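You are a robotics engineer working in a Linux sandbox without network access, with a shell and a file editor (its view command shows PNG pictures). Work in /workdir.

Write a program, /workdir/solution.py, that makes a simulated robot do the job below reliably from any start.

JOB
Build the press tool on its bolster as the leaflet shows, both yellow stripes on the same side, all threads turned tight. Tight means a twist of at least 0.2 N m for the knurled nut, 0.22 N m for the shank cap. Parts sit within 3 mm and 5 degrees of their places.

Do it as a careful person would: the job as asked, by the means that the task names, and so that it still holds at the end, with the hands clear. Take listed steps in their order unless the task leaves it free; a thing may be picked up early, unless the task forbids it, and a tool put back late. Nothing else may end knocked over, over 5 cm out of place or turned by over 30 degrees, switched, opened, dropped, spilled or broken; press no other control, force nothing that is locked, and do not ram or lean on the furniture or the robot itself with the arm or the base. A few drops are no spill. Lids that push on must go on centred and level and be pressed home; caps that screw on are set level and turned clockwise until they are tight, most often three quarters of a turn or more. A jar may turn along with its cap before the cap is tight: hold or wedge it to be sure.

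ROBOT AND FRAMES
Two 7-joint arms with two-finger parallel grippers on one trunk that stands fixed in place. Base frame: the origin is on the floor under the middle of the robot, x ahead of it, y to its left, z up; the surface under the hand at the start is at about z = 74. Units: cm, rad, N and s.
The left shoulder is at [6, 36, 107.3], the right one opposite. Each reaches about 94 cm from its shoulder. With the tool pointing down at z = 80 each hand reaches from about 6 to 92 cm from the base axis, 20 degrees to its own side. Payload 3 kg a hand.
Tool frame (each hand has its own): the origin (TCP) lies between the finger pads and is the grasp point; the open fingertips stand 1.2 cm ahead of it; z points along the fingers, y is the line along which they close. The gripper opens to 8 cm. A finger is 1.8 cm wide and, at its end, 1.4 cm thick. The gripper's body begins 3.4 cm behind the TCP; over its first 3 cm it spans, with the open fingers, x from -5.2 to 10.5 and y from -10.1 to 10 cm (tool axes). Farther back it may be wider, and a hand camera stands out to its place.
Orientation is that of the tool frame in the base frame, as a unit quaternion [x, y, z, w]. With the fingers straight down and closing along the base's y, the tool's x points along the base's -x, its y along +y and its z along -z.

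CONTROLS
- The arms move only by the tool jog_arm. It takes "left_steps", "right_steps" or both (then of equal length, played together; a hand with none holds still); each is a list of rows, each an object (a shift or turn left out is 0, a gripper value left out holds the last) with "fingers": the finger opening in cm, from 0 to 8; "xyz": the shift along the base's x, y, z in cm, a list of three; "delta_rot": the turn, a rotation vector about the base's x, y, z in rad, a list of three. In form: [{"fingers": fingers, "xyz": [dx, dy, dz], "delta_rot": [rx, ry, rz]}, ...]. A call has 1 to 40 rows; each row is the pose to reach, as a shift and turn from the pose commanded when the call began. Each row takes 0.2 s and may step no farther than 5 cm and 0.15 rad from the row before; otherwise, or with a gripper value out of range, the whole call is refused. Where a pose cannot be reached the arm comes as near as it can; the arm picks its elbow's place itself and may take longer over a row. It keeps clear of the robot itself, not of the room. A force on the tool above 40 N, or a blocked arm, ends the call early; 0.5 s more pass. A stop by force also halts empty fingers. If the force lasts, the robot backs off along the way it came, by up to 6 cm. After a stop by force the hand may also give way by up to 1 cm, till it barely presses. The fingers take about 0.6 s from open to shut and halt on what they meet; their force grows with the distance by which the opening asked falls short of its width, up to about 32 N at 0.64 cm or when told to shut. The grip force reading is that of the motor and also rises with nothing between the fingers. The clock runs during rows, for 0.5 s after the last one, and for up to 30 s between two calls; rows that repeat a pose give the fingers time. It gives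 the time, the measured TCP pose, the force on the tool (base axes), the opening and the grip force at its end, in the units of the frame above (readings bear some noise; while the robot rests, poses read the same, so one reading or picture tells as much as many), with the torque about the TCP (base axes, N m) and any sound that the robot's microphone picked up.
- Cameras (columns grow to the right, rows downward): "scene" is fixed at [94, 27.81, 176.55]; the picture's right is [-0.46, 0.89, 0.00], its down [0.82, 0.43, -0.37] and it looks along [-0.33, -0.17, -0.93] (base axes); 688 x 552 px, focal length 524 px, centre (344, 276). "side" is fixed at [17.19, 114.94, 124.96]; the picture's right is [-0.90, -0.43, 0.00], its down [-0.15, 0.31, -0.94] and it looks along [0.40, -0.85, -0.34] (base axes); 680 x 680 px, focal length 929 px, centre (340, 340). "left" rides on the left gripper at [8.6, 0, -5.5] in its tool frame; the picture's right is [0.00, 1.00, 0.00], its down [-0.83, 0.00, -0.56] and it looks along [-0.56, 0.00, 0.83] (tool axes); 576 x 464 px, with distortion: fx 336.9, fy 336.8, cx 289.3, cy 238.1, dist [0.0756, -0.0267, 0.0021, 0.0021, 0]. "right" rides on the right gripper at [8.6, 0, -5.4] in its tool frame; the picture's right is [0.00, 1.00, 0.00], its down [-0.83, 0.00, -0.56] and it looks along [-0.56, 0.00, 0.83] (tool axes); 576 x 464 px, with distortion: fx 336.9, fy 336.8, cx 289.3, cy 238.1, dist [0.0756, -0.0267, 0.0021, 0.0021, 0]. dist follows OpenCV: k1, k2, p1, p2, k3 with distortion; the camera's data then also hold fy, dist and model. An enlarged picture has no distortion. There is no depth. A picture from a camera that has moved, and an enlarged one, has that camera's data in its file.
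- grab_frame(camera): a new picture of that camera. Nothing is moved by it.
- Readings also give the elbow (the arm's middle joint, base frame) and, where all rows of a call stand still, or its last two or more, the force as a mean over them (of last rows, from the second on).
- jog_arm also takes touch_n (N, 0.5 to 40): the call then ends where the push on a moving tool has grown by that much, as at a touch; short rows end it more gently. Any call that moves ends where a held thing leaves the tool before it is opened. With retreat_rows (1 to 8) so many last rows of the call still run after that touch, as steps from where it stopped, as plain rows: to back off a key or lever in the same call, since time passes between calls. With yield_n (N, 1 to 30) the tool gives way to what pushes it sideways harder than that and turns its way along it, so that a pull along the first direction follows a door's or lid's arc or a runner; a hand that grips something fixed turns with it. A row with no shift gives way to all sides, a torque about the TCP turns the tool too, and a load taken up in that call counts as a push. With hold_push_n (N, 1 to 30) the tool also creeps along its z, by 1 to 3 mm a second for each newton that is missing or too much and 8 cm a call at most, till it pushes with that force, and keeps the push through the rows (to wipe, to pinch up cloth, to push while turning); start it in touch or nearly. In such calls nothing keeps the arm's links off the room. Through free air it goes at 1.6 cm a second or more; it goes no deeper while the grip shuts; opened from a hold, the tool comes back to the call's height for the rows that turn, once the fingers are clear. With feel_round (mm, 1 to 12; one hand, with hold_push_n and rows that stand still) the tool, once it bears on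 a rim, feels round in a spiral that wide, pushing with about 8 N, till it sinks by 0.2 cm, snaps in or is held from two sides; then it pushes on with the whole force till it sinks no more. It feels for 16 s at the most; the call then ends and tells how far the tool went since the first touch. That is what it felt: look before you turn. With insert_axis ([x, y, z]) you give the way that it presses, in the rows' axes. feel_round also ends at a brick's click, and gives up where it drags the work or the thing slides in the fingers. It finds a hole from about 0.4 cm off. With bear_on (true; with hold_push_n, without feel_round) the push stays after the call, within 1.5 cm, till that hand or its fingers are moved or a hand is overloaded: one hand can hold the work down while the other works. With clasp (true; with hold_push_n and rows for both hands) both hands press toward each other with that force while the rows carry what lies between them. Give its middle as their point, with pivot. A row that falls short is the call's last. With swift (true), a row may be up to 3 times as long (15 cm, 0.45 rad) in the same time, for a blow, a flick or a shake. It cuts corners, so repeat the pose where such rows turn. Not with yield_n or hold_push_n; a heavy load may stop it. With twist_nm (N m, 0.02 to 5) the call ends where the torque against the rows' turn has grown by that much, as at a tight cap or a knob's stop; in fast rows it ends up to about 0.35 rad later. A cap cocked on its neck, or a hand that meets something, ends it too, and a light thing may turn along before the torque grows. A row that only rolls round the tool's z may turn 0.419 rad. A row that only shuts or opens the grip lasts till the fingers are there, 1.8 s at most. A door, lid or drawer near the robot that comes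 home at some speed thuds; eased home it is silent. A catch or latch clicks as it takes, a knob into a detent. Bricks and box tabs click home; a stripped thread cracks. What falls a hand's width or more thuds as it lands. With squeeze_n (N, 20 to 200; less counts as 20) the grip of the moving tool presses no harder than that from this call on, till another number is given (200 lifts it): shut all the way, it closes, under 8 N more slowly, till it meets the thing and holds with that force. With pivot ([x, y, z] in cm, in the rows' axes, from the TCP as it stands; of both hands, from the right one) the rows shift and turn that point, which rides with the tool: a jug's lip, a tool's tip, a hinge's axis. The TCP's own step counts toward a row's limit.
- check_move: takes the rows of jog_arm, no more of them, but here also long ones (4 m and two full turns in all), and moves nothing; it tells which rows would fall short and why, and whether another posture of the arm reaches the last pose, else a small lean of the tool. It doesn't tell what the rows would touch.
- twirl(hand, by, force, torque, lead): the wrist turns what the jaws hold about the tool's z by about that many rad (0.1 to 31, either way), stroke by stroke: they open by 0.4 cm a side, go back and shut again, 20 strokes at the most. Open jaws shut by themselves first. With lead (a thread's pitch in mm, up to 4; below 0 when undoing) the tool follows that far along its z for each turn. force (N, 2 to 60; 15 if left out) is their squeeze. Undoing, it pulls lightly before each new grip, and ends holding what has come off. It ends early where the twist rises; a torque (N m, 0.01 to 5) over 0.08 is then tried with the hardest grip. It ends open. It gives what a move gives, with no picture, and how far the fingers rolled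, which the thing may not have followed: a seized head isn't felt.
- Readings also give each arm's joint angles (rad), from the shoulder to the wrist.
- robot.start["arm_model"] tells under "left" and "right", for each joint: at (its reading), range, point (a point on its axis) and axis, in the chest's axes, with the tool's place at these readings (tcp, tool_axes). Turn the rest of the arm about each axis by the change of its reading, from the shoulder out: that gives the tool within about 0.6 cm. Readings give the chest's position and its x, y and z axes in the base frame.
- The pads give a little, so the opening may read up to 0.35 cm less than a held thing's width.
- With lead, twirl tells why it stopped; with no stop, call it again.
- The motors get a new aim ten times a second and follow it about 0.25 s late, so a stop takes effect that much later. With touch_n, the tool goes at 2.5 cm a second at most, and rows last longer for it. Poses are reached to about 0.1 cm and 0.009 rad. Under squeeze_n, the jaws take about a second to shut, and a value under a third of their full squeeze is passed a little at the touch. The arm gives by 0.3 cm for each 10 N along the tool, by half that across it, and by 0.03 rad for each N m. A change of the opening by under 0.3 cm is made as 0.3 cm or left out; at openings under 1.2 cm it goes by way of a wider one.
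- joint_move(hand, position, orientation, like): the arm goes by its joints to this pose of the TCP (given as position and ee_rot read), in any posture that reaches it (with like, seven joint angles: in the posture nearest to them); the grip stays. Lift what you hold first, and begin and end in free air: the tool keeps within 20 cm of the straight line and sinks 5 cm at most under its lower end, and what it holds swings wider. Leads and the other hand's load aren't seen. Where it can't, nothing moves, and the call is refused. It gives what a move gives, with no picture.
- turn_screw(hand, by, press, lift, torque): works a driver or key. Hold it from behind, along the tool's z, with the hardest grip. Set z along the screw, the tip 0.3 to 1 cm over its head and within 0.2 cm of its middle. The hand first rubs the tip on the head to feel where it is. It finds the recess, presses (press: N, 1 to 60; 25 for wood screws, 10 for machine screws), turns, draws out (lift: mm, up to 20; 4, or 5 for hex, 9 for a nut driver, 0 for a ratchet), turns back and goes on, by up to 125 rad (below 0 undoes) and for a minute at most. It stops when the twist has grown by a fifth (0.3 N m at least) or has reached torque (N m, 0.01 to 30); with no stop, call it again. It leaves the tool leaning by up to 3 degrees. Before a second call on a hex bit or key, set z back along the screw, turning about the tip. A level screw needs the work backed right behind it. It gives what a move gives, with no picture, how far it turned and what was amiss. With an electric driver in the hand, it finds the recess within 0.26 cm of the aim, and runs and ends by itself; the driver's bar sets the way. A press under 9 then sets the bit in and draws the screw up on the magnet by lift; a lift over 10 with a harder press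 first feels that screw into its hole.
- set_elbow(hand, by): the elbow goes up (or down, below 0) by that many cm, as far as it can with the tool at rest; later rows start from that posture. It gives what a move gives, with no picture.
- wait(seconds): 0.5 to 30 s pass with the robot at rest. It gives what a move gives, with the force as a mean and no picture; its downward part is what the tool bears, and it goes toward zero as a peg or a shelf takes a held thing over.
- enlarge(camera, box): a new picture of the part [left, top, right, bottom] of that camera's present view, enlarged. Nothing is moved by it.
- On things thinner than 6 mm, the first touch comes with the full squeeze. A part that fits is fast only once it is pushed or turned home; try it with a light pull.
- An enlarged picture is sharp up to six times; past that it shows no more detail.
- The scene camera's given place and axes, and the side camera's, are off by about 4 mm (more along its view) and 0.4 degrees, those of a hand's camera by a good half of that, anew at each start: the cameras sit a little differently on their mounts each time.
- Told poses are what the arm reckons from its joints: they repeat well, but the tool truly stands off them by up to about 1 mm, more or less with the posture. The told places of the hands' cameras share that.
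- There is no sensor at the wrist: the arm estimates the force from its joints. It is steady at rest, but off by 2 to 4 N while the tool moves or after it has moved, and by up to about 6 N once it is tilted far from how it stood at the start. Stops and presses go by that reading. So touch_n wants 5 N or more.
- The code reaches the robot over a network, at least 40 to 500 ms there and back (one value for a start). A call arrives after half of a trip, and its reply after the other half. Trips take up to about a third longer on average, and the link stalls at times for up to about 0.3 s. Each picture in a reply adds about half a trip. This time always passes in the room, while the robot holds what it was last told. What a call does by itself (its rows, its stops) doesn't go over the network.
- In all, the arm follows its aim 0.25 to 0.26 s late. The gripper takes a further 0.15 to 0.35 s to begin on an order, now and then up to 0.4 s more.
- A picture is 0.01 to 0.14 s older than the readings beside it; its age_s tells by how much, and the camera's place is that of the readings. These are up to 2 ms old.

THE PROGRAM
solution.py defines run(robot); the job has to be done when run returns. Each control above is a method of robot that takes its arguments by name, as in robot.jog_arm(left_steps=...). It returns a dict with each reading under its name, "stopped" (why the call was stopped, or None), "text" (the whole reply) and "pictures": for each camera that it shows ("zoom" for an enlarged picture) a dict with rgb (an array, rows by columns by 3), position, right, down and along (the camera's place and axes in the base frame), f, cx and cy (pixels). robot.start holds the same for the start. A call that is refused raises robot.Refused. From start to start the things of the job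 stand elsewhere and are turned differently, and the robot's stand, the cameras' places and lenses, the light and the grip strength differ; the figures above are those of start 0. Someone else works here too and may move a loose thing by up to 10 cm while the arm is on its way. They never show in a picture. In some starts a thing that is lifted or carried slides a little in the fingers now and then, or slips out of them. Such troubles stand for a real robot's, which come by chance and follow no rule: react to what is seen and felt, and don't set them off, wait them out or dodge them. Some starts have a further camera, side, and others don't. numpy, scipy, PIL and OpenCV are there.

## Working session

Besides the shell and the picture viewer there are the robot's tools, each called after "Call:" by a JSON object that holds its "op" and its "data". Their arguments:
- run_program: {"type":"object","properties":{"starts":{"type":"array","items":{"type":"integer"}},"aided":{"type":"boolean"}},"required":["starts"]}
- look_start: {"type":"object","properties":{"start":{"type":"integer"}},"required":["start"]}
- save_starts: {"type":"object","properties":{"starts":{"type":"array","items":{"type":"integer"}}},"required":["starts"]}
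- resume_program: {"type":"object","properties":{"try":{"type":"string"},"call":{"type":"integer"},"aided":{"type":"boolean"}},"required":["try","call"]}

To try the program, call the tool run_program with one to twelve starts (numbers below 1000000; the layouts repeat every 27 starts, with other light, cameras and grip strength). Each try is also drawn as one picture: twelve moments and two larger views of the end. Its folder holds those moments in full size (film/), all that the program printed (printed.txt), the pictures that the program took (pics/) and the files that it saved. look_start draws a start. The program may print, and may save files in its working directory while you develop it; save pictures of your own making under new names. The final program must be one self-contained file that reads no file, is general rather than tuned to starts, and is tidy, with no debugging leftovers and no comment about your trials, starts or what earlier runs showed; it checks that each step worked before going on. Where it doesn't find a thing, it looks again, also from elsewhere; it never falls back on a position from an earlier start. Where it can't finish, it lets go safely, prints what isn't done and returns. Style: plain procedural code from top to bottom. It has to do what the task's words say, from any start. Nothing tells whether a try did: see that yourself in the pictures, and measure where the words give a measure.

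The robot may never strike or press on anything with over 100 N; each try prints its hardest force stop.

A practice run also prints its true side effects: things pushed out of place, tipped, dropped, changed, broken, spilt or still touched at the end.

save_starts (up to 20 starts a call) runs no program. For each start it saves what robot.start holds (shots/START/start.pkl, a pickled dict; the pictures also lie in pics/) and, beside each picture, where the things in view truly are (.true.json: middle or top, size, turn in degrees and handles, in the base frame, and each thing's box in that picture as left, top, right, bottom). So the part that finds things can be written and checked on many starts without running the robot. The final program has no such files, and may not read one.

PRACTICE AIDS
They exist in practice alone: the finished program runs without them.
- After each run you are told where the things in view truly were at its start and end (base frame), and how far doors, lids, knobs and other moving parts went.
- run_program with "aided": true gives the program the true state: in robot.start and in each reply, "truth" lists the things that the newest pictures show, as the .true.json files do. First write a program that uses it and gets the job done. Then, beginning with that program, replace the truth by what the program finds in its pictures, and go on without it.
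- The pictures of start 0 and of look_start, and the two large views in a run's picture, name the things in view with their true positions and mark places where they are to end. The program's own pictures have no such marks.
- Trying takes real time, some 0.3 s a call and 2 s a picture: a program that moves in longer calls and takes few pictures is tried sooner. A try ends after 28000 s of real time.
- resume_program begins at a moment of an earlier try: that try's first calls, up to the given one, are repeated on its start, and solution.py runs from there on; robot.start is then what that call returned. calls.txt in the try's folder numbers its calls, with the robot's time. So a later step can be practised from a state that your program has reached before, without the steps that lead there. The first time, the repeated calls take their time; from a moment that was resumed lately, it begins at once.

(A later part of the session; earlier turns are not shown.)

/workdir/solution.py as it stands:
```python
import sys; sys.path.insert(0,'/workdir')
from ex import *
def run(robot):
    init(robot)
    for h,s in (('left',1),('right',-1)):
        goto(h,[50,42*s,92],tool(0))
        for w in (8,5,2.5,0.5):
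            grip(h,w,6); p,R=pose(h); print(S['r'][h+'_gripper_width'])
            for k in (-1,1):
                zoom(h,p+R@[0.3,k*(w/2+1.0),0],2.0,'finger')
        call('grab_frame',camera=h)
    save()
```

```bash
cd /workdir && ls && cat ex.py && cat build.py
```

```text
__pycache__
build.py
dm_left0.pkl
ex.py
finger.pkl
geo.py
geo1.py
geo2.py
geo3.py
geo4.py
geo5.py
geo6.py
lib.py
mont.py
mounts.pkl
pics
runq.sh
runs
shots
solution.py
src
start0
t_col.py
v
vis0.py
"""experiment helpers"""
import numpy as np, time, pickle
from scipy.spatial.transform import Rotation as Rot
np.set_printoptions(precision=3,suppress=True,linewidth=200)
R0=np.diag([-1.,1,-1])
def Rz(a): return Rot.from_rotvec([0,0,a]).as_matrix()
def Ry(a): return Rot.from_rotvec([0,a,0]).as_matrix()
def tool(yaw,tilt=0): return Rz(yaw)@R0@Ry(tilt)
S={}
def init(robot):
    S['robot']=robot; S['r']=dict(robot.start); S['shots']=[]
def call(f,**k):
    r=getattr(S['robot'],f)(**k)
    if 'left_position' in r: S['r']=r
    if 'truth' in r: S['truth']=r['truth']
    return r
def pose(h):
    r=S['r']; return np.array(r[h+'_position']),Rot.from_quat(r[h+'_ee_rot']).as_matrix()
def rep(h,tag=''):
    r=S['r']; print(tag,'t',r['t'],'p',r[h+'_position'],'F',r[h+'_contact_force'],'T',r[h+'_ft_torque'],'w',r[h+'_gripper_width'],r[h+'_grasp_force'],'stop',r['stopped'],r.get('sound',''))
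def goto(h,p=None,R=None,fingers=None,step=4.0,rstep=0.14,**k):
    p0,Ra=pose(h)
    d=np.zeros(3) if p is None else np.array(p,float)-p0
    w=np.zeros(3) if R is None else Rot.from_matrix(R@Ra.T).as_rotvec()
    n=int(max(1,np.ceil(np.linalg.norm(d)/step),np.ceil(np.linalg.norm(w)/rstep)))
    rows=[{'xyz':list(d*i/n),'delta_rot':list(w*i/n)} for i in range(1,n+1)]
    if fingers is not None:
        for r in rows: r['fingers']=fingers
    return call('jog_arm',**{h+'_steps':rows},**k)
def grip(h,w,n=1,**k): return call('jog_arm',**{h+'_steps':[{'fingers':w}]*n},**k)
MOUNT={'left':np.array([8.63,-0.02,-5.29]),'right':np.array([8.58,-0.03,-5.40])}
CAM=np.array([[0,1,0],[-0.8268,0,-0.5625],[-0.5625,0,0.8268]])
def zoom(h,P,rad,tag='',cam=None):
    p,R=pose(h); c=CAM@(R.T@(np.array(P)-p)-MOUNT[h])
    u,v=289.3+336.9*c[0]/c[2],238.1+336.8*c[1]/c[2]; r=max(336.9*rad/c[2],38.6); a=r*576/464
    u=np.clip(u,a,576-a); v=np.clip(v,r,464-r)
    z=call('enlarge',camera=h,box=[int(max(0,u-a)),int(max(0,v-r)),int(min(576,u+a)),int(min(464,v+r))])['pictures']['zoom']
    S['shots'].append(dict(pic=z,tag=tag,hand=h,p=p,R=R,q=S['r'][h+'_joint angles'],w=S['r'][h+'_gripper_width'],P=np.array(P)))
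    return z
def save(): pickle.dump(S['shots'],open('shots.pkl','wb'))
def truth(name,k=0,src=None):
    t=[t for t in (src or S['robot'].start['truth']) if t['name']==name][k]
    return np.array([t['centre'][0],t['centre'][1],t['foot_top_z'][0]]),np.radians(t['yaw'])
import glob,sys
src=''.join(open(f).read() for f in sorted(glob.glob('/workdir/src/[0-9]*.py')))
open('/workdir/lib.py','w').write(src)
if len(sys.argv)>1:
    open('/workdir/solution.py','w').write(src+''.join('\n\n'+open(f).read() for f in sys.argv[1:] if f!='final'))
```

```bash
cd /workdir && cat src/1_shapes.py && cat src/2_fit.py
```

```text
"""Builds the press tool on its bolster, step by step as the leaflet shows.

Lengths are in cm and angles in rad. A pose is a 4 x 4 matrix in the robot's base frame; the
frame of a part has its origin in the middle of the part's underside.
"""
from types import SimpleNamespace

import cv2
import numpy as np
from numpy.linalg import inv, norm
from scipy import ndimage
from scipy.spatial.transform import Rotation


# ---------------------------------------------------------------- poses

def turn(vector):
    return Rotation.from_rotvec(vector).as_matrix()


def frame(position=(0, 0, 0), rotation=None):
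    pose = np.eye(4)
    pose[:3, 3] = position
    if rotation is not None:
        pose[:3, :3] = rotation
    return pose


def level(x, y, z, yaw=0.0):
    return frame((x, y, z), turn((0, 0, yaw)))


def nudge(change):
    return frame(change[:3], turn(change[3:]))


def shifted(pose, shift):
    return frame(shift) @ pose


def raised(pose, height):
    return shifted(pose, (0, 0, height))


def carry(pose, points):
    return np.asarray(points, float) @ pose[:3, :3].T + pose[:3, 3]


def turn_between(a, b):
    """The rotation vector, in base axes, that takes pose a to pose b."""
    return Rotation.from_matrix(b[:3, :3] @ a[:3, :3].T).as_rotvec()


def yaw_of(pose):
    return np.arctan2(pose[1, 0], pose[0, 0])


def wrap(angle):
    return (angle + np.pi) % (2 * np.pi) - np.pi


def grid(*axes):
    return np.stack(np.meshgrid(*axes, indexing="ij"), -1).reshape(-1, len(axes))


def span(half, step):
    count = int(round(half / step))
    return np.arange(-count, count + 1) * step


# ---------------------------------------------------------------- the parts

def rod(radius, foot, top, chamfer, x=0.0, y=0.0):
    return "rod", x, y, radius, radius, radius, foot, top, chamfer


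def bore(radius, foot, top, chamfer, x=0.0, y=0.0):
    return "bore", x, y, radius, radius, radius, foot, top, chamfer


def slab(length, width, corner, foot, top, chamfer, x=0.0, y=0.0):
    return "slab", x, y, length / 2, width / 2, corner, foot, top, chamfer


SIDES = (-1, 1)
PILLAR_X, PIN_X, STUD_Y, DOWEL_Y, THICK_Y, THIN_Y = 6.8, 2.7, 0.6, -1.6, 0.9, -1.2


def pin_bores(top, chamfer, xs=(-PIN_X, PIN_X)):
    return [bore(radius, 0, top, chamfer, x, y) for x in xs for radius, y in ((0.435, STUD_Y), (0.515, DOWEL_Y))]


def punch_bores(thick, thin, top, chamfer):
    return [bore(thick, 0, top, chamfer, 0, THICK_Y), bore(thin, 0, top, chamfer, 0, THIN_Y)]


SHAPES = {
    "bolster": [slab(18, 9, 0.8, 0, 2.4, 0.08)] + punch_bores(0.78, 0.38, 2.4, 0.1) + [
        piece for s in SIDES for piece in (
            rod(1.5, 2.3, 3.8, 0.1, s * PILLAR_X), bore(0.795, 0.8, 3.8, 0.155, s * PILLAR_X),
            rod(0.4, 2.275, 7.0, 0.125, s * PIN_X, STUD_Y), bore(0.5, 0.8, 2.4, 0.1, s * PIN_X, DOWEL_Y))],
    "rack": [slab(24, 5.5, 0.3, 0, 2.8, 0.08)],
    "dowel": [rod(0.5, 0, 4.6, 0.15)],
    "die plate": [slab(7.6, 5.6, 0.3, 0, 1.4, 0.06)] + pin_bores(1.4, 0.09) + punch_bores(1.12, 0.72, 1.4, 0.06),
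    "large button": [rod(1.1, 0, 1.4, 0.1), bore(0.71, 0, 1.4, 0.03)],
    "small button": [rod(0.7, 0, 1.4, 0.1), bore(0.31, 0, 1.4, 0.03)],
    "guide": [slab(2.2, 5.6, 0.3, 0, 0.8, 0.06)] + pin_bores(0.8, 0.11, xs=(0,)),
    "stripper": [slab(7.6, 5.6, 0.3, 0, 1.0, 0.06)] + pin_bores(1.0, 0.13) + punch_bores(0.74, 0.34, 1.0, 0.13),
    "nut": [rod(1.21, 0, 1.3, 0.08), bore(0.41, 0, 1.3, 0.07)],
    "pillar": [rod(0.8, 0, 11.4, 0.25)],
    "spring": [rod(1.4, 0, 5.0, 0.12), bore(0.845, 0, 5.0, 0.12)],
    "punch plate": [slab(17.2, 5.2, 1.0, 0, 1.6, 0.1), rod(2.2, 1.44, 2.8, 0.16)] + punch_bores(0.71, 0.31, 2.8, 0.13)
    + [bore(0.82, 0, 1.6, 0.0, s * PILLAR_X) for s in SIDES],
    "thick punch": [rod(0.7, 0, 7.1, 0.08), rod(0.95, 7.0, 7.8, 0.06)],
    "thin punch": [rod(0.3, 0, 7.1, 0.08), rod(0.6, 7.0, 7.8, 0.06)],
    "cap": [rod(2.7, 0, 2.6, 0.12), rod(1.25, 2.45, 5.4, 0.15)],
}
ROUND = {kind for kind, shape in SHAPES.items() if shape[0][0] == "rod"}
HEIGHT = {kind: max(piece[7] for piece in shape) for kind, shape in SHAPES.items()}
RADIUS = {kind: max(piece[3] if kind in ROUND else np.hypot(piece[3], piece[4]) for piece in shape)
          for kind, shape in SHAPES.items()}


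def depth_inside(shape, points):
    """How far the points lie inside the shape (below 0: outside)."""
    solid = np.full(points.shape[:-1], np.inf)
    hollow = solid.copy()
    for kind, x, y, half_x, half_y, corner, foot, top, chamfer in shape:
        dx = np.abs(points[..., 0] - x) - half_x + corner
        dy = np.abs(points[..., 1] - y) - half_y + corner
        side = np.hypot(np.maximum(dx, 0), np.maximum(dy, 0)) + np.minimum(np.maximum(dx, dy), 0) - corner
        end = np.maximum(foot - points[..., 2], points[..., 2] - top)
        if kind == "bore":
            hollow = np.minimum(hollow, np.maximum(side - np.clip(end + chamfer, 0, chamfer), end - 0.1))
        else:
            solid = np.minimum(solid, np.maximum(np.maximum(side, end), (side + end + chamfer) * 0.707))
    return -np.maximum(solid, -hollow)


def lines(segments, spacing):
    """Points along straight segments, and the segments' directions there."""
    points, directions = [], []
    for a, b in np.asarray(segments, float):
        count = max(3, int(norm(b - a) / spacing))
        points.append(np.linspace(a, b, count))
        directions.append(np.tile((b - a) / norm(b - a), (count, 1)))
    return np.vstack(points), np.vstack(directions)


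def rim(piece, grow, z):
    """Points and directions of the edge that runs round a piece at the height z."""
    kind, x, y, half_x, half_y, corner = piece[:6]
    if kind == "slab":
        a, b = half_x - corner, half_y - corner
        segments = [[(x - a, y + s * (half_y + grow), z), (x + a, y + s * (half_y + grow), z)] for s in SIDES]
        segments += [[(x + s * (half_x + grow), y - b, z), (x + s * (half_x + grow), y + b, z)] for s in SIDES]
        return lines(segments, 0.25 + half_x / 40)
    angle = np.linspace(0, 2 * np.pi, int(20 + 14 * half_x), endpoint=False)
    cos, sin, zero = np.cos(angle), np.sin(angle), np.zeros(len(angle))
    return np.c_[x + (half_x + grow) * cos, y + (half_x + grow) * sin, zero + z], np.c_[-sin, cos, zero]


def edges_of(shape, eye):
    """All edges of a shape, with the outlines that its rods show toward the eye."""
    found = []
    for piece in shape:
        kind, x, y, radius, _, _, foot, top, chamfer = piece
        if kind == "bore":
            levels = {(chamfer, top), (0, top - chamfer)}
        else:
            levels = {(-chamfer, top), (0, top - chamfer), (0, foot + chamfer)}
        found += [rim(piece, grow, z) for grow, z in sorted(levels)]
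        if kind == "rod":
            facing = np.arctan2(eye[1] - y, eye[0] - x)
            spread = np.arccos(min(1.0, radius / (np.hypot(eye[0] - x, eye[1] - y) + 1e-9)))
            flanks = [(x + radius * np.cos(facing + s * spread), y + radius * np.sin(facing + s * spread))
                      for s in SIDES]
            found.append(lines([[(*at, foot + chamfer + 0.1), (*at, top - chamfer - 0.1)] for at in flanks], 0.2))
    return np.vstack([part[0] for part in found]), np.vstack([part[1] for part in found])


def face_points(kind):
    """Points on the upper faces of a part, clear of its edges."""
    found = []
    for piece in SHAPES[kind]:
        if piece[0] != "bore":
            _, x, y, half_x, half_y, _, _, top, _ = piece
            points = grid(x + np.linspace(-half_x, half_x, 15), y + np.linspace(-half_y, half_y, 15), [top - 0.3])
            on_face = (depth_inside(SHAPES[kind], points) > 0.12) & (depth_inside(SHAPES[kind], points + (0, 0, 0.4)) < 0)
            found.append(points[on_face] + (0, 0, 0.3))
    return np.vstack(found)


# ---------------------------------------------------------------- fitting shapes to pictures

RAY_STEPS = np.r_[0.04, 0.08, 0.14, 0.22, np.arange(0.35, 4, 0.2), np.arange(4, 14, 0.35)]


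def as_view(picture, correction=np.eye(4)):
    """An enlarged picture with its camera's corrected pose."""
    axes = Rotation.from_matrix(np.c_[picture["right"], picture["down"], picture["along"]]).as_matrix()
    rgb = np.asarray(picture["rgb"])
    return SimpleNamespace(
        rgb=rgb, camera=frame(picture["position"], axes) @ correction, f=picture["f"],
        centre=np.array([picture["cx"] - 0.5, picture["cy"] - 0.5]), size=np.array(rgb.shape[1::-1]),
        tones=cv2.GaussianBlur(20 * np.sqrt(rgb.astype(np.float32) + 8), (0, 0), 0.8))


def project(view, points):
    local = (points - view.camera[:3, 3]) @ view.camera[:3, :3]
    return local[..., :2] / np.maximum(local[..., 2:], 0.1) * view.f + view.centre


def in_picture(view, pixels, border=4):
    return ((pixels > border) & (pixels < view.size - 1 - border)).all(-1)


def pixels_per_cm(view, point):
    return view.f / norm(point - view.camera[:3, 3])


def sample(image, pixels):
    pixels = pixels.astype(np.float32)
    return cv2.remap(image, pixels[..., 0], pixels[..., 1], cv2.INTER_LINEAR, borderMode=cv2.BORDER_REPLICATE)


def hidden(shape, points, eye):
    """Which points the shape hides from the eye, all given in the shape's frame."""
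    rays = (eye - points) / norm(eye - points, axis=1, keepdims=True)
    marched = points[:, None] + rays[:, None] * RAY_STEPS[:, None]
    low = np.min([(p[1] - p[3], p[2] - p[4], p[6]) for p in shape], 0)
    high = np.max([(p[1] + p[3], p[2] + p[4], p[7]) for p in shape], 0)
    near = ((marched > low) & (marched < high)).all(-1)
    blocked = np.zeros(near.shape, bool)
    blocked[near] = depth_inside(shape, marched[near]) > 0.008
    return blocked.any(1)


def visible_edges(shape, pose, view, others=()):
    """The shape's edges (in its own frame) that nothing hides. others holds (shape, pose) pairs."""
    points, directions = edges_of(shape, carry(inv(pose), view.camera[:3, 3]))
    for other, other_pose in [(shape, pose), *others]:
        into = inv(other_pose)
        seen = ~hidden(other, carry(into @ pose, points), carry(into, view.camera[:3, 3]))
        points, directions = points[seen], directions[seen]
    return points, directions


def project_edges(view, pose, edges):
    """The pixels of edge points, and the edges' normals in the picture."""
    pixels = project(view, carry(pose, edges[0]))
    along = project(view, carry(pose, edges[0] + 0.01 * edges[1])) - pixels
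    along /= norm(along, axis=1, keepdims=True) + 1e-12
    return pixels, along[:, ::-1] * (1, -1)


def strength_of(gradient):
    return np.clip((gradient - 1.5) / (gradient + 3), 0, 1)


def snap(view, pixels, normals, reach):
    """For each point, the offset along its normal to a clear edge nearby, and that edge's strength."""
    steps = np.arange(-int(reach) - 3, int(reach) + 4)
    across = pixels[:, None] + normals[:, None] * steps[:, None]
    along = normals[:, None, ::-1] * (1, -1)
    profile = sum(sample(view.tones, across + along * t) for t in range(-2, 3)) / 5
    gradient = norm(profile[:, 2:] - profile[:, :-2], axis=2) / 2
    before, here, after = gradient[:, :-2], gradient[:, 1:-1], gradient[:, 2:]
    peak = (here >= before) & (here > after)
    offset = steps[2:-2] + peak * 0.5 * (before - after) / np.minimum(before - 2 * here + after, -1e-6)
    strength = peak * strength_of(here) * in_picture(view, pixels)[:, None]
    best = np.arange(len(pixels)), (strength * np.exp(-0.5 * (offset / (0.6 * reach)) ** 2)).argmax(1)
    return offset[best], strength[best]


def settle(sights, pose, axes, slack, first_reach=0.15):
    """Draws a pose onto the pictures' edges. sights holds (view, edges) pairs; slack tells how far
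    the pose may be off along and about the given axes. Gives the pose and how well the edges bear it out."""
    sights = [(view, edges) for view, edges in sights if len(edges[0])]
    change, seen, borne = np.zeros(6), 0, 0.0
    local, stiffness = inv(axes) @ pose, np.diag(1 / np.square(slack))
    for reach in first_reach * np.array([1, 1, 0.6, 0.6, 0.35, 0.35, 0.2, 0.2, 0.2]):
        pose = axes @ nudge(change) @ local
        hessian, pull, seen, borne = stiffness.copy(), -stiffness @ change, 0, 0.0
        probes = [axes @ nudge(change + 1e-5 * unit) @ local for unit in np.eye(6)]
        for view, edges in sights:
            pixels, normals = project_edges(view, pose, edges)
            reach_px = max(2.0, reach * pixels_per_cm(view, pose[:3, 3]))
            offset, strength = snap(view, pixels, normals, reach_px)
            weight = 0.4 * strength / (1 + (offset / (0.5 * reach_px)) ** 2) / (1 + (reach_px / 6) ** 2)
            slope = np.stack([((project(view, carry(probe, edges[0])) - pixels) * normals).sum(1) / 1e-5
                              for probe in probes], 1)
            hessian += slope.T @ (slope * weight[:, None])
            pull += slope.T @ (weight * offset)
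            seen += in_picture(view, pixels).sum()
            borne += (np.minimum(2 * strength, 1) * np.exp(-0.5 * (offset / max(1.2, 0.5 * reach_px)) ** 2)).sum()
        change = change + np.linalg.solve(hessian, pull)
    return axes @ nudge(change) @ local, borne / max(seen, 25)


def edge_maps(view, blur):
    """For each of eight directions, how clearly the picture shows an edge across it within blur pixels."""
    dx, dy = cv2.Sobel(view.tones, cv2.CV_32F, 1, 0) / 8, cv2.Sobel(view.tones, cv2.CV_32F, 0, 1) / 8
    a = cv2.blur((dx * dx - dy * dy).sum(2), (3, 3))
    b = cv2.blur((2 * dx * dy).sum(2), (3, 3))
    size = 2 * int(np.ceil(blur)) + 1
    disc = cv2.getStructuringElement(cv2.MORPH_ELLIPSE, (size, size))
    maps = []
    for angle in np.arange(8) * np.pi / 4:
        aligned = np.float32(np.cos(angle)) * a + np.float32(np.sin(angle)) * b
        across = np.maximum(aligned - 0.6 * np.hypot(a, b), 0) / 0.4
        maps.append(cv2.blur(cv2.dilate(strength_of(np.sqrt(across)), disc), (size, size)))
    return np.pad(np.array(maps), ((0, 0), (1, 1), (1, 1)), constant_values=0.1)


def search(view, tries, shifts, step):
    """Tries each (pose, edges) pair at each shift, and gives the poses with their scores, best first."""
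    maps = edge_maps(view, 0.5 * step * pixels_per_cm(view, tries[0][0][:3, 3]))
    results = []
    for pose, (points, directions) in tries:
        if len(points) == 0:
            continue
        keep = np.linspace(0, len(points) - 1, min(len(points), 240)).astype(int)
        _, normals = project_edges(view, pose, (points[keep], directions[keep]))
        sector = np.rint(np.arctan2(normals[:, 1], normals[:, 0]) / np.pi * 8).astype(int) % 8
        pixels = project(view, carry(pose, points[keep]) + shifts[:, None])
        pixels = np.clip(np.rint(pixels).astype(int) + 1, 0, view.size + 1)
        scores = maps[sector, pixels[..., 1], pixels[..., 0]].mean(1)
        results.append((scores.max(), shifted(pose, shifts[scores.argmax()])))
    return sorted(results, key=lambda result: -result[0])


def fit_standing(kind, pose, views, doubt, yaw_doubt, others=(), z_slack=0.1):
    """Finds an upright part within doubt of the pose and within yaw_doubt of its yaw."""
    shape = SHAPES[kind]
    yaw_doubt = 0 if kind in ROUND else yaw_doubt
    step = max(0.06, doubt / 16, yaw_doubt * RADIUS[kind] / 30)
    tries = [pose @ level(0, 0, 0, yaw) for yaw in span(yaw_doubt, 1.5 * step / RADIUS[kind])]
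    if yaw_doubt < 0.3:
        edges = visible_edges(shape, pose, views[0], others)
        tries = [(turned, edges) for turned in tries]
    else:
        tries = [(turned, visible_edges(shape, turned, views[0], others)) for turned in tries]
    results = search(views[0], tries, grid(span(doubt, step), span(doubt, step), [0]), step)
    if not results:
        return pose, 0.0
    seeds = [results[0][1]] + [found for _, found in results if abs(wrap(yaw_of(found) - yaw_of(results[0][1]))) > 1][:1]
    slack = np.array([1, 1, z_slack, 0.003, 0.003, 1e-5 if kind in ROUND else 0.1])
    fits = []
    for found in seeds:
        for reach in (2 * step, 0.1):
            sights = [(view, visible_edges(shape, found, view, others)) for view in views]
            found, support = settle(sights, found, frame(found[:3, 3]), slack, reach)
        fits.append((found, support))
    return max(fits, key=lambda fit: fit[1])
```

View /workdir/start0/pics/000_scene.png

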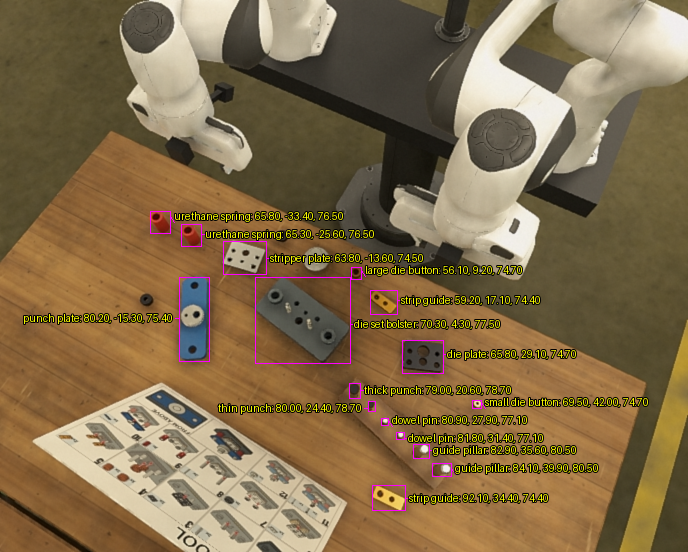

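```bash
cd /workdir && cat t_col.py | head -50; python3 - <<'E'
import json,glob
for s in range(20):
    t=json.load(open(glob.glob(f'shots/{s}/pics/*scene.true.json')[0]))
    things=t if isinstance(t,list) else t.get('things',t)
    if s==0: print(things[0])
    print(s,' '.join('%s(%.0f,%.0f%s)'%(''.join(w[:2] for w in x['name'].split()),x['centre'][0],x['centre'][1],(',%d'%x['yaw'] if 'bolster' in x['name'] else '')) for x in things))
E
```

```text
from lib import *
import pickle,json,os
import collections
NAME={'die set bolster':'bolster','guide pillar':'pillar','dowel pin':'dowel','strip guide':'guide','urethane spring':'spring','die plate':'die plate','stripper plate':'stripper','punch plate':'punch plate','small die button':'small button','large die button':'large button','thin punch':'thin punch','thick punch':'thick punch'}
def truth(s):
    T={}
    for c in ('scene','left','right','side'):
        f=f'/workdir/shots/{s}/pics/000_{c}.true.json'
        if os.path.exists(f):
            for t in json.load(open(f))['things']: T[t['name'],tuple(t['centre'])]=(NAME[t['name']],level(*t['centre'][:2],t['foot_top_z'][0],np.radians(t['yaw'])))
    return list(T.values())
if __name__=='__main__':
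  np.set_printoptions(precision=2,suppress=True,linewidth=200)
  C=collections.defaultdict(list)
  for s in list(range(20))+[27,28,45,54]:
    d=pickle.load(open(f'shots/{s}/start.pkl','rb')); p=d['pictures']['scene']; v=as_view(p)
    if 'dist' in p: print(s,'dist',p['dist'])
    pts=grid(np.arange(52,90,.5),np.arange(-30,40,.5),[74]); uv=project(v,pts); uv=uv[in_picture(v,uv)]
    L=np.log(sample(v.rgb.astype(np.float32),uv[None])[0]+3); F=np.c_[L[:,0]-L[:,1],L[:,2]-L[:,1],L[:,1]]
    w=F[(F[:,0]-F[:,1]>.4)]; m=np.median(w,0); print(s,m,np.percentile(w,[3,97],axis=0).ravel()-np.r_[m,m])
    for k,T in truth(s):
        if k in ('pillar','dowel','thin punch','thick punch'): continue
        T2,q=fit_standing(k,T,[v],1.5,0.0,z_slack=1e-3)
        uv=project(v,carry(T2,face_points(k))); L=np.log(np.median(sample(v.rgb.astype(np.float32),uv[None])[0],0)+3)
        if q>.5: C[k].append(np.r_[L[0]-L[1],L[2]-L[1],L[1]]-m)
  for k in C: print(k,len(C[k]),*np.percentile(C[k],[5,25,50,75,95],axis=0))
{'name': 'die set bolster', 'centre': [70.3, 4.3, 77.5], 'size': [18.0, 9.0, 7.0], 'yaw': -100.0, 'tilt': 0, 'foot_top_z': [74.0, 81.0], 'box': [255, 277, 350, 363]}
0 disebo(70,4,-100) gupi(84,40) dopi(82,31) stgu(59,17) ursp(66,-33) gupi(83,36) dopi(81,28) stgu(92,34) ursp(65,-26) dipl(66,29) stpl(64,-14) pupl(80,-15) smdibu(70,42) thpu(80,24) ladibu(56,9) thpu(79,21)
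1 disebo(71,-5,-93) gupi(79,30) dopi(79,22) stgu(84,3) ursp(61,5) gupi(79,26) dopi(79,18) stgu(86,18) ursp(82,-21) dipl(64,16) stpl(52,-20) pupl(78,-36) smdibu(55,-8) thpu(79,14) ladibu(68,24) thpu(79,10)
2 disebo(54,0,122) gupi(82,32) dopi(82,24) stgu(67,7) ursp(80,1) gupi(82,28) dopi(82,20) stgu(73,38) ursp(50,-25) dipl(69,17) stpl(59,-22) pupl(78,-13) smdibu(64,39) thpu(82,16) ladibu(82,39) thpu(82,12)
3 disebo(78,-5,3) gupi(84,24) dopi(83,15) stgu(72,6) ursp(63,-27) gupi(83,20) dopi(83,12) stgu(63,-2) ursp(56,-36) dipl(58,28) stpl(72,-16) pupl(88,-41) smdibu(63,12) thpu(82,8) ladibu(83,40) thpu(82,4)
4 disebo(70,-4,166) gupi(79,27) dopi(78,18) stgu(82,44) ursp(77,-24) gupi(78,22) dopi(78,14) stgu(54,27) ursp(51,-6) dipl(59,18) stpl(70,-16) pupl(56,-30) smdibu(55,8) thpu(77,11) ladibu(51,13) thpu(77,7)
5 disebo(69,6,-89) gupi(79,39) dopi(80,30) stgu(58,21) ursp(57,-30) gupi(79,34) dopi(80,26) stgu(67,51) ursp(71,-8) dipl(54,34) stpl(53,-9) pupl(80,-15) smdibu(72,36) thpu(80,23) ladibu(72,44) thpu(80,19)
6 disebo(68,19,-91) gupi(81,41) dopi(81,32) stgu(83,48) ursp(80,14) gupi(81,36) dopi(81,29) stgu(70,58) ursp(68,-24) dipl(55,34) stpl(64,-12) pupl(77,-6) smdibu(59,18) thpu(81,25) ladibu(52,20) thpu(82,21)
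7 disebo(63,25,14) gupi(80,41) dopi(81,32) stgu(73,39) ursp(50,1) gupi(81,37) dopi(81,29) stgu(54,40) ursp(72,-10) dipl(79,51) stpl(65,-39) pupl(68,8) smdibu(80,12) thpu(81,25) ladibu(68,45) thpu(81,21)
8 disebo(71,-3,-60) gupi(80,33) dopi(79,24) stgu(92,26) ursp(49,-16) gupi(79,28) dopi(78,20) stgu(58,22) ursp(63,-19) dipl(67,16) stpl(68,-49) pupl(79,-36) smdibu(84,2) thpu(78,17) ladibu(53,28) thpu(77,13)
9 disebo(68,10,54) gupi(78,51) dopi(77,42) stgu(64,33) ursp(68,-36) gupi(78,46) dopi(76,38) stgu(64,52) ursp(68,-16) dipl(57,46) stpl(50,12) pupl(84,-22) smdibu(64,38) thpu(76,35) ladibu(55,20) thpu(75,31)
10 disebo(74,5,141) gupi(72,38) dopi(75,30) stgu(81,49) ursp(53,9) gupi(74,34) dopi(76,26) stgu(63,33) ursp(51,-24) dipl(64,21) stpl(56,-34) pupl(68,-18) smdibu(58,-3) thpu(78,23) ladibu(90,33) thpu(79,19)
11 disebo(75,-10,-117) gupi(80,26) dopi(81,17) stgu(76,33) ursp(56,-6) gupi(80,21) dopi(81,13) stgu(58,9) ursp(60,-19) dipl(65,26) stpl(88,-7) pupl(89,-30) smdibu(65,16) thpu(81,10) ladibu(64,43) thpu(81,6)
12 disebo(62,0,-137) gupi(69,33) dopi(74,25) stgu(77,1) ursp(88,-31) gupi(71,29) dopi(76,22) stgu(72,46) ursp(68,-32) dipl(57,29) stpl(55,-24) pupl(78,-21) smdibu(62,19) thpu(78,19) ladibu(61,-12) thpu(80,16)
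13 disebo(61,17,89) gupi(81,49) dopi(81,40) stgu(64,52) ursp(66,-25) gupi(81,44) dopi(81,36) stgu(72,54) ursp(62,4) dipl(69,41) stpl(80,-8) pupl(62,-15) smdibu(82,13) thpu(81,33) ladibu(67,31) thpu(82,29)
14 disebo(75,7,56) gupi(85,42) dopi(85,33) stgu(56,10) ursp(58,-16) gupi(85,37) dopi(85,29) stgu(75,39) ursp(83,-17) dipl(72,26) stpl(74,-9) pupl(92,-25) smdibu(55,26) thpu(85,26) ladibu(54,21) thpu(85,22)
15 disebo(72,18,0) gupi(79,47) dopi(78,39) stgu(86,50) ursp(68,6) gupi(78,43) dopi(77,35) stgu(63,31) ursp(80,7) dipl(64,61) stpl(68,-1) pupl(79,-10) smdibu(53,49) thpu(76,32) ladibu(55,43) thpu(76,28)
16 disebo(76,0,-173) gupi(77,40) dopi(76,31) stgu(87,37) ursp(58,-4) gupi(77,35) dopi(76,27) stgu(64,26) ursp(50,-1) dipl(51,18) stpl(60,4) pupl(73,-18) smdibu(60,20) thpu(76,24) ladibu(51,5) thpu(75,20)
17 disebo(69,5,127) gupi(81,41) dopi(82,32) stgu(51,19) ursp(76,-35) gupi(82,37) dopi(82,29) stgu(70,32) ursp(70,-38) dipl(69,41) stpl(48,-6) pupl(52,-26) smdibu(57,-0) thpu(82,25) ladibu(52,30) thpu(83,21)
18 disebo(80,10,-91) gupi(81,45) dopi(79,36) stgu(68,43) ursp(75,-33) gupi(80,41) dopi(78,33) stgu(56,20) ursp(74,-18) dipl(59,32) stpl(72,-7) pupl(83,-15) smdibu(88,22) thpu(76,30) ladibu(62,-7) thpu(75,26)
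19 disebo(72,14,-99) gupi(79,53) dopi(80,44) stgu(61,55) ursp(85,-22) gupi(80,48) dopi(80,40) stgu(51,44) ursp(60,9) dipl(63,39) stpl(61,-11) pupl(78,-9) smdibu(81,13) thpu(81,37) ladibu(63,31) thpu(81,33)
```

```bash
cd /workdir && cat geo6.py | head -80; cat runs/008_start1/printed.txt | head -20; python3 - <<'E'
import pickle
d=pickle.load(open('/workdir/shots/5/start.pkl','rb'))
print(d.keys()); p=d['pictures']['left']; print({k:v for k,v in p.items() if k!='rgb'}); print(d['arm_model']); print(d['text'][:1500])
E
```

```text
from geo5 import *
S=[s for s in S if s['w']>2]
seg=np.array([
 [[.88,.86,-.5],[.88,.86,.85]],     # pad / finger
 [[.88,1.36,-.5],[.88,1.36,.85]],   # outer side
 [[.80,.1,1.1],[.80,1.25,1.1]],     # tip
 [[-.876,.08,-.56],[-.876,.68,-.56]], # pad's far back edge
 [[.75,.74,-.63],[-.75,.74,-.63]],  # knuckle's inner edge
 [[-.9,.8,-.72],[-.98,1.4,-1.6]],   # far flank
 [[.9,1.56,-.72],[.98,2.3,-1.8]],   # outer flank
])
def pts(seg,s,n=14):
    u=np.linspace(0,1,n)[None,:,None]; P=(seg[:,:1]*(1-u)+seg[:,1:]*u).reshape(-1,3); D=np.repeat(seg[:,1]-seg[:,0],n,0)
    m=np.array([1,s['k'],1]); return (P+[0,s['w']/2,0])*m,D*m
x=np.zeros(seg.size+24)
for it,reach in enumerate((25,20,20,20,12,8,5,4,3,3)):
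    obs=[]
    def un(x): return seg+x[:seg.size].reshape(seg.shape),x[seg.size:].reshape(4,6)
    sg,dm=un(x)
    for s in S:
        P,D=pts(sg,s); uv,n=normals(s['pic'],s['M']@nudge(dm[s['g']]),P,D); ok=(uv>5).all(1)&(uv<[570,455]).all(1)
        off,w=snap(s['pic'],uv,n,reach); obs.append((uv+n*off[:,None],n,np.sqrt(w*ok/(1+(off/(reach*.4))**2))))
    def f(x):
        sg,dm=un(x); r=[x[:seg.size]/.1,(dm/([.05]*3+[.0015]*3)).ravel()*(1 if it>1 else 100)]
        for s,(tg,n,w) in zip(S,obs): r.append(((project(s['pic'],s['M']@nudge(dm[s['g']]),pts(sg,s)[0])-tg)*n).sum(1)*w*.2)
        return np.concatenate(r)
    o=least_squares(f,x); x=o.x
sg,dm=un(x); print(sg.round(3).tolist()); print(dm*[1,1,1,100,100,100]); r=o.fun[len(x):].reshape(len(S),len(seg),-1)*5; print(np.sqrt((r**2).mean((0,2))))
print(np.array([r[[i for i,s in enumerate(S) if s['k']==k]].mean((0,2)) for k in (-1,1)]))
pickle.dump(sg,open('finger.pkl','wb'))
ims=[]
for i in (0,5,12,23):
    s=S[i]; im=s['pic']['rgb'][:,:,::-1].copy()
    for u in project(s['pic'],s['M']@nudge(dm[s['g']]),pts(sg,s)[0]): cv2.circle(im,tuple(int(v) for v in u*16),24,(0,0,255),-1,cv2.LINE_AA,4)
    ims.append(im)
mont(ims,'v/a.png',2,1)
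# self calibration from told
for g in range(4):
  for ws in ((8,),(8,2.5)):
    G=[s for s in S if s['g']==g and min(abs(s['w']-w) for w in ws)<.1]; M0=told[G[0]['hand']]; M=G[0]['M']
    for reach in (12,8,5,3,3):
        A=[];b=[]
        for s in G:
            P,D=pts(sg,s); uv,n=normals(s['pic'],M,P,D); ok=(uv>5).all(1)&(uv<[570,455]).all(1)
            off,w=snap(s['pic'],uv,n,reach); w=np.sqrt(w*ok/(1+(off/(reach*.4))**2))
            A.append(np.stack([((project(s['pic'],M@nudge(e*1e-5),P)-uv)*n).sum(1)/1e-5 for e in np.eye(6)],1)*w[:,None]); b.append(off*w)
        A=np.vstack(A); M=M@nudge(np.linalg.solve(A.T@A,A.T@np.concatenate(b)))
    E=M@inv(G[0]['M']); print(g,ws,'tcp err',E[:3,3],'rot mrad',Rotation.from_matrix(E[:3,:3]).as_rotvec()*1e3)
7.99
4.99
2.5
0.41
7.99
4.99
2.5
0.41
dict_keys(['stopped', 'text', 't', 'left_position', 'left_ee_rot', 'left_contact_force', 'left_ft_torque', 'left_gripper_width', 'left_grasp_force', 'left_joint angles', 'left_elbow', 'right_position', 'right_ee_rot', 'right_contact_force', 'right_ft_torque', 'right_gripper_width', 'right_grasp_force', 'right_joint angles', 'right_elbow', 'chest position', 'chest axes', 'pictures', 'arm_model'])
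{'position': array([ 48.42,  26.87, 111.63]), 'right': array([ 0.e+00,  1.e+00, -4.e-04]), 'down': array([8.265e-01, 2.000e-04, 5.630e-01]), 'along': array([ 5.630e-01, -3.000e-04, -8.265e-01]), 'f': 336.9, 'cx': 289.3, 'cy': 238.1, 'fy': 336.8, 'dist': array([ 0.0756, -0.0267,  0.0021,  0.0021,  0.    ]), 'model': 'radial', 'age_s': 0.024}
{'left': {'at': [0.07592, -0.07784, 0.09861, 2.18114, 0.00855, 1.0376, 0.16947], 'range': [[-2.86234, 2.86234], [-1.72788, 1.72788], [-2.86234, 2.86234], [0.10472, 3.03687], [-2.86234, 2.86234], [-0.57596, 3.12414], [-3.64774, 2.07694]], 'point': [[6.0, 36.0, 0.0], [6.0, 36.0, 0.0], [3.55, 36.19, 31.5], [11.65, 34.76, 32.14], [48.37, 28.39, 19.74], [48.37, 28.39, 19.74], [57.05, 26.9, 9.05]], 'axis': [[0.0, 0.0, -1.0], [0.0758, 0.9971, 0.0], [0.0775, -0.0059, -0.997], [0.1734, 0.9848, 0.0077], [-0.849, 0.1455, 0.5079], [0.1691, 0.9856, 0.0002], [-0.0005, -0.0001, 1.0]], 'slides': [False, False, False, False, False, False, False], 'tcp': [57.05, 26.9, -0.95], 'tool_axes': [[-1.0, 0.0004, -0.0005], [0.0004, 1.0, 0.0001], [0.0005, 0.0001, -1.0]]}, 'right': {'at': [0.11414, 0.00122, 0.08011, 2.16124, -0.00087, 0.97983, 0.19722], 'range': [[-2.86234, 2.86234], [-1.72788, 1.72788], [-2.86234, 2.86234], [0.10472, 3.03687], [-2.86234, 2.86234], [-0.57596, 3.12414], [-3.64774, 2.07694]], 'point': [[6.0, -36.0, 0.0], [6.0, -36.0, 0.0], [6.04, -36.0, 31.6], [14.13, -34.4, 31.59], [49.92, -27.36, 17.02], [49.92, -27.36, 17.02], [58.55, -25.66, 6.31]], 'axis': [[0.0, 0.0, 1.0], [-0.114, 0.9935, 0.0], [0.0012, 0.0001, 1.0], [-0.1931, 0.9812, 0.0001], [0.8144, 0.1604, -0.5577], [-0.1937, 0.9811, -0.0007], [-0.0006, -0.0008, -1.0]], 'slides': [False, False, False, False, False, False, False], 'tcp': [58.54, -25.67, -3.69], 'tool_axes': [[-1.0, 0.0023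, 0.0006], [0.0023, 1.0, -0.0008], [-0.0006, -0.0008, -1.0]]}}
t: 0.0
left_position: [57.06, 26.9, 106.35]
left_ee_rot: [0.0, 1.0, 0.0, 0.0]
left_contact_force: [0.0, 0.0, 0.0]
left_ft_torque: [0.0, 0.0, 0.0]
left_gripper_width: 7.99
left_grasp_force: 0.1
left_joint angles: [0.075, -0.079, 0.099, 2.182, 0.009, 1.037, 0.169]
left_elbow: [11.71, 34.81, 139.39]
right_position: [58.51, -25.69, 103.59]
right_ee_rot: [0.001, 1.0, 0.0, 0.0]
right_contact_force: [0.0, 0.0, 0.0]
right_ft_torque: [0.0, 0.0, 0.0]
right_gripper_width: 7.99
right_grasp_force: 0.1
right_joint angles: [0.113, 0.002, 0.08, 2.161, -0.002, 0.979, 0.197]
right_elbow: [14.11, -34.4, 138.9]
chest position: [0.01, -0.02, 107.3]
chest axes: [[1.0, -0.0002, 0.0], [0.0002, 1.0, 0.0], [0.0, 0.0, 1.0]]
```

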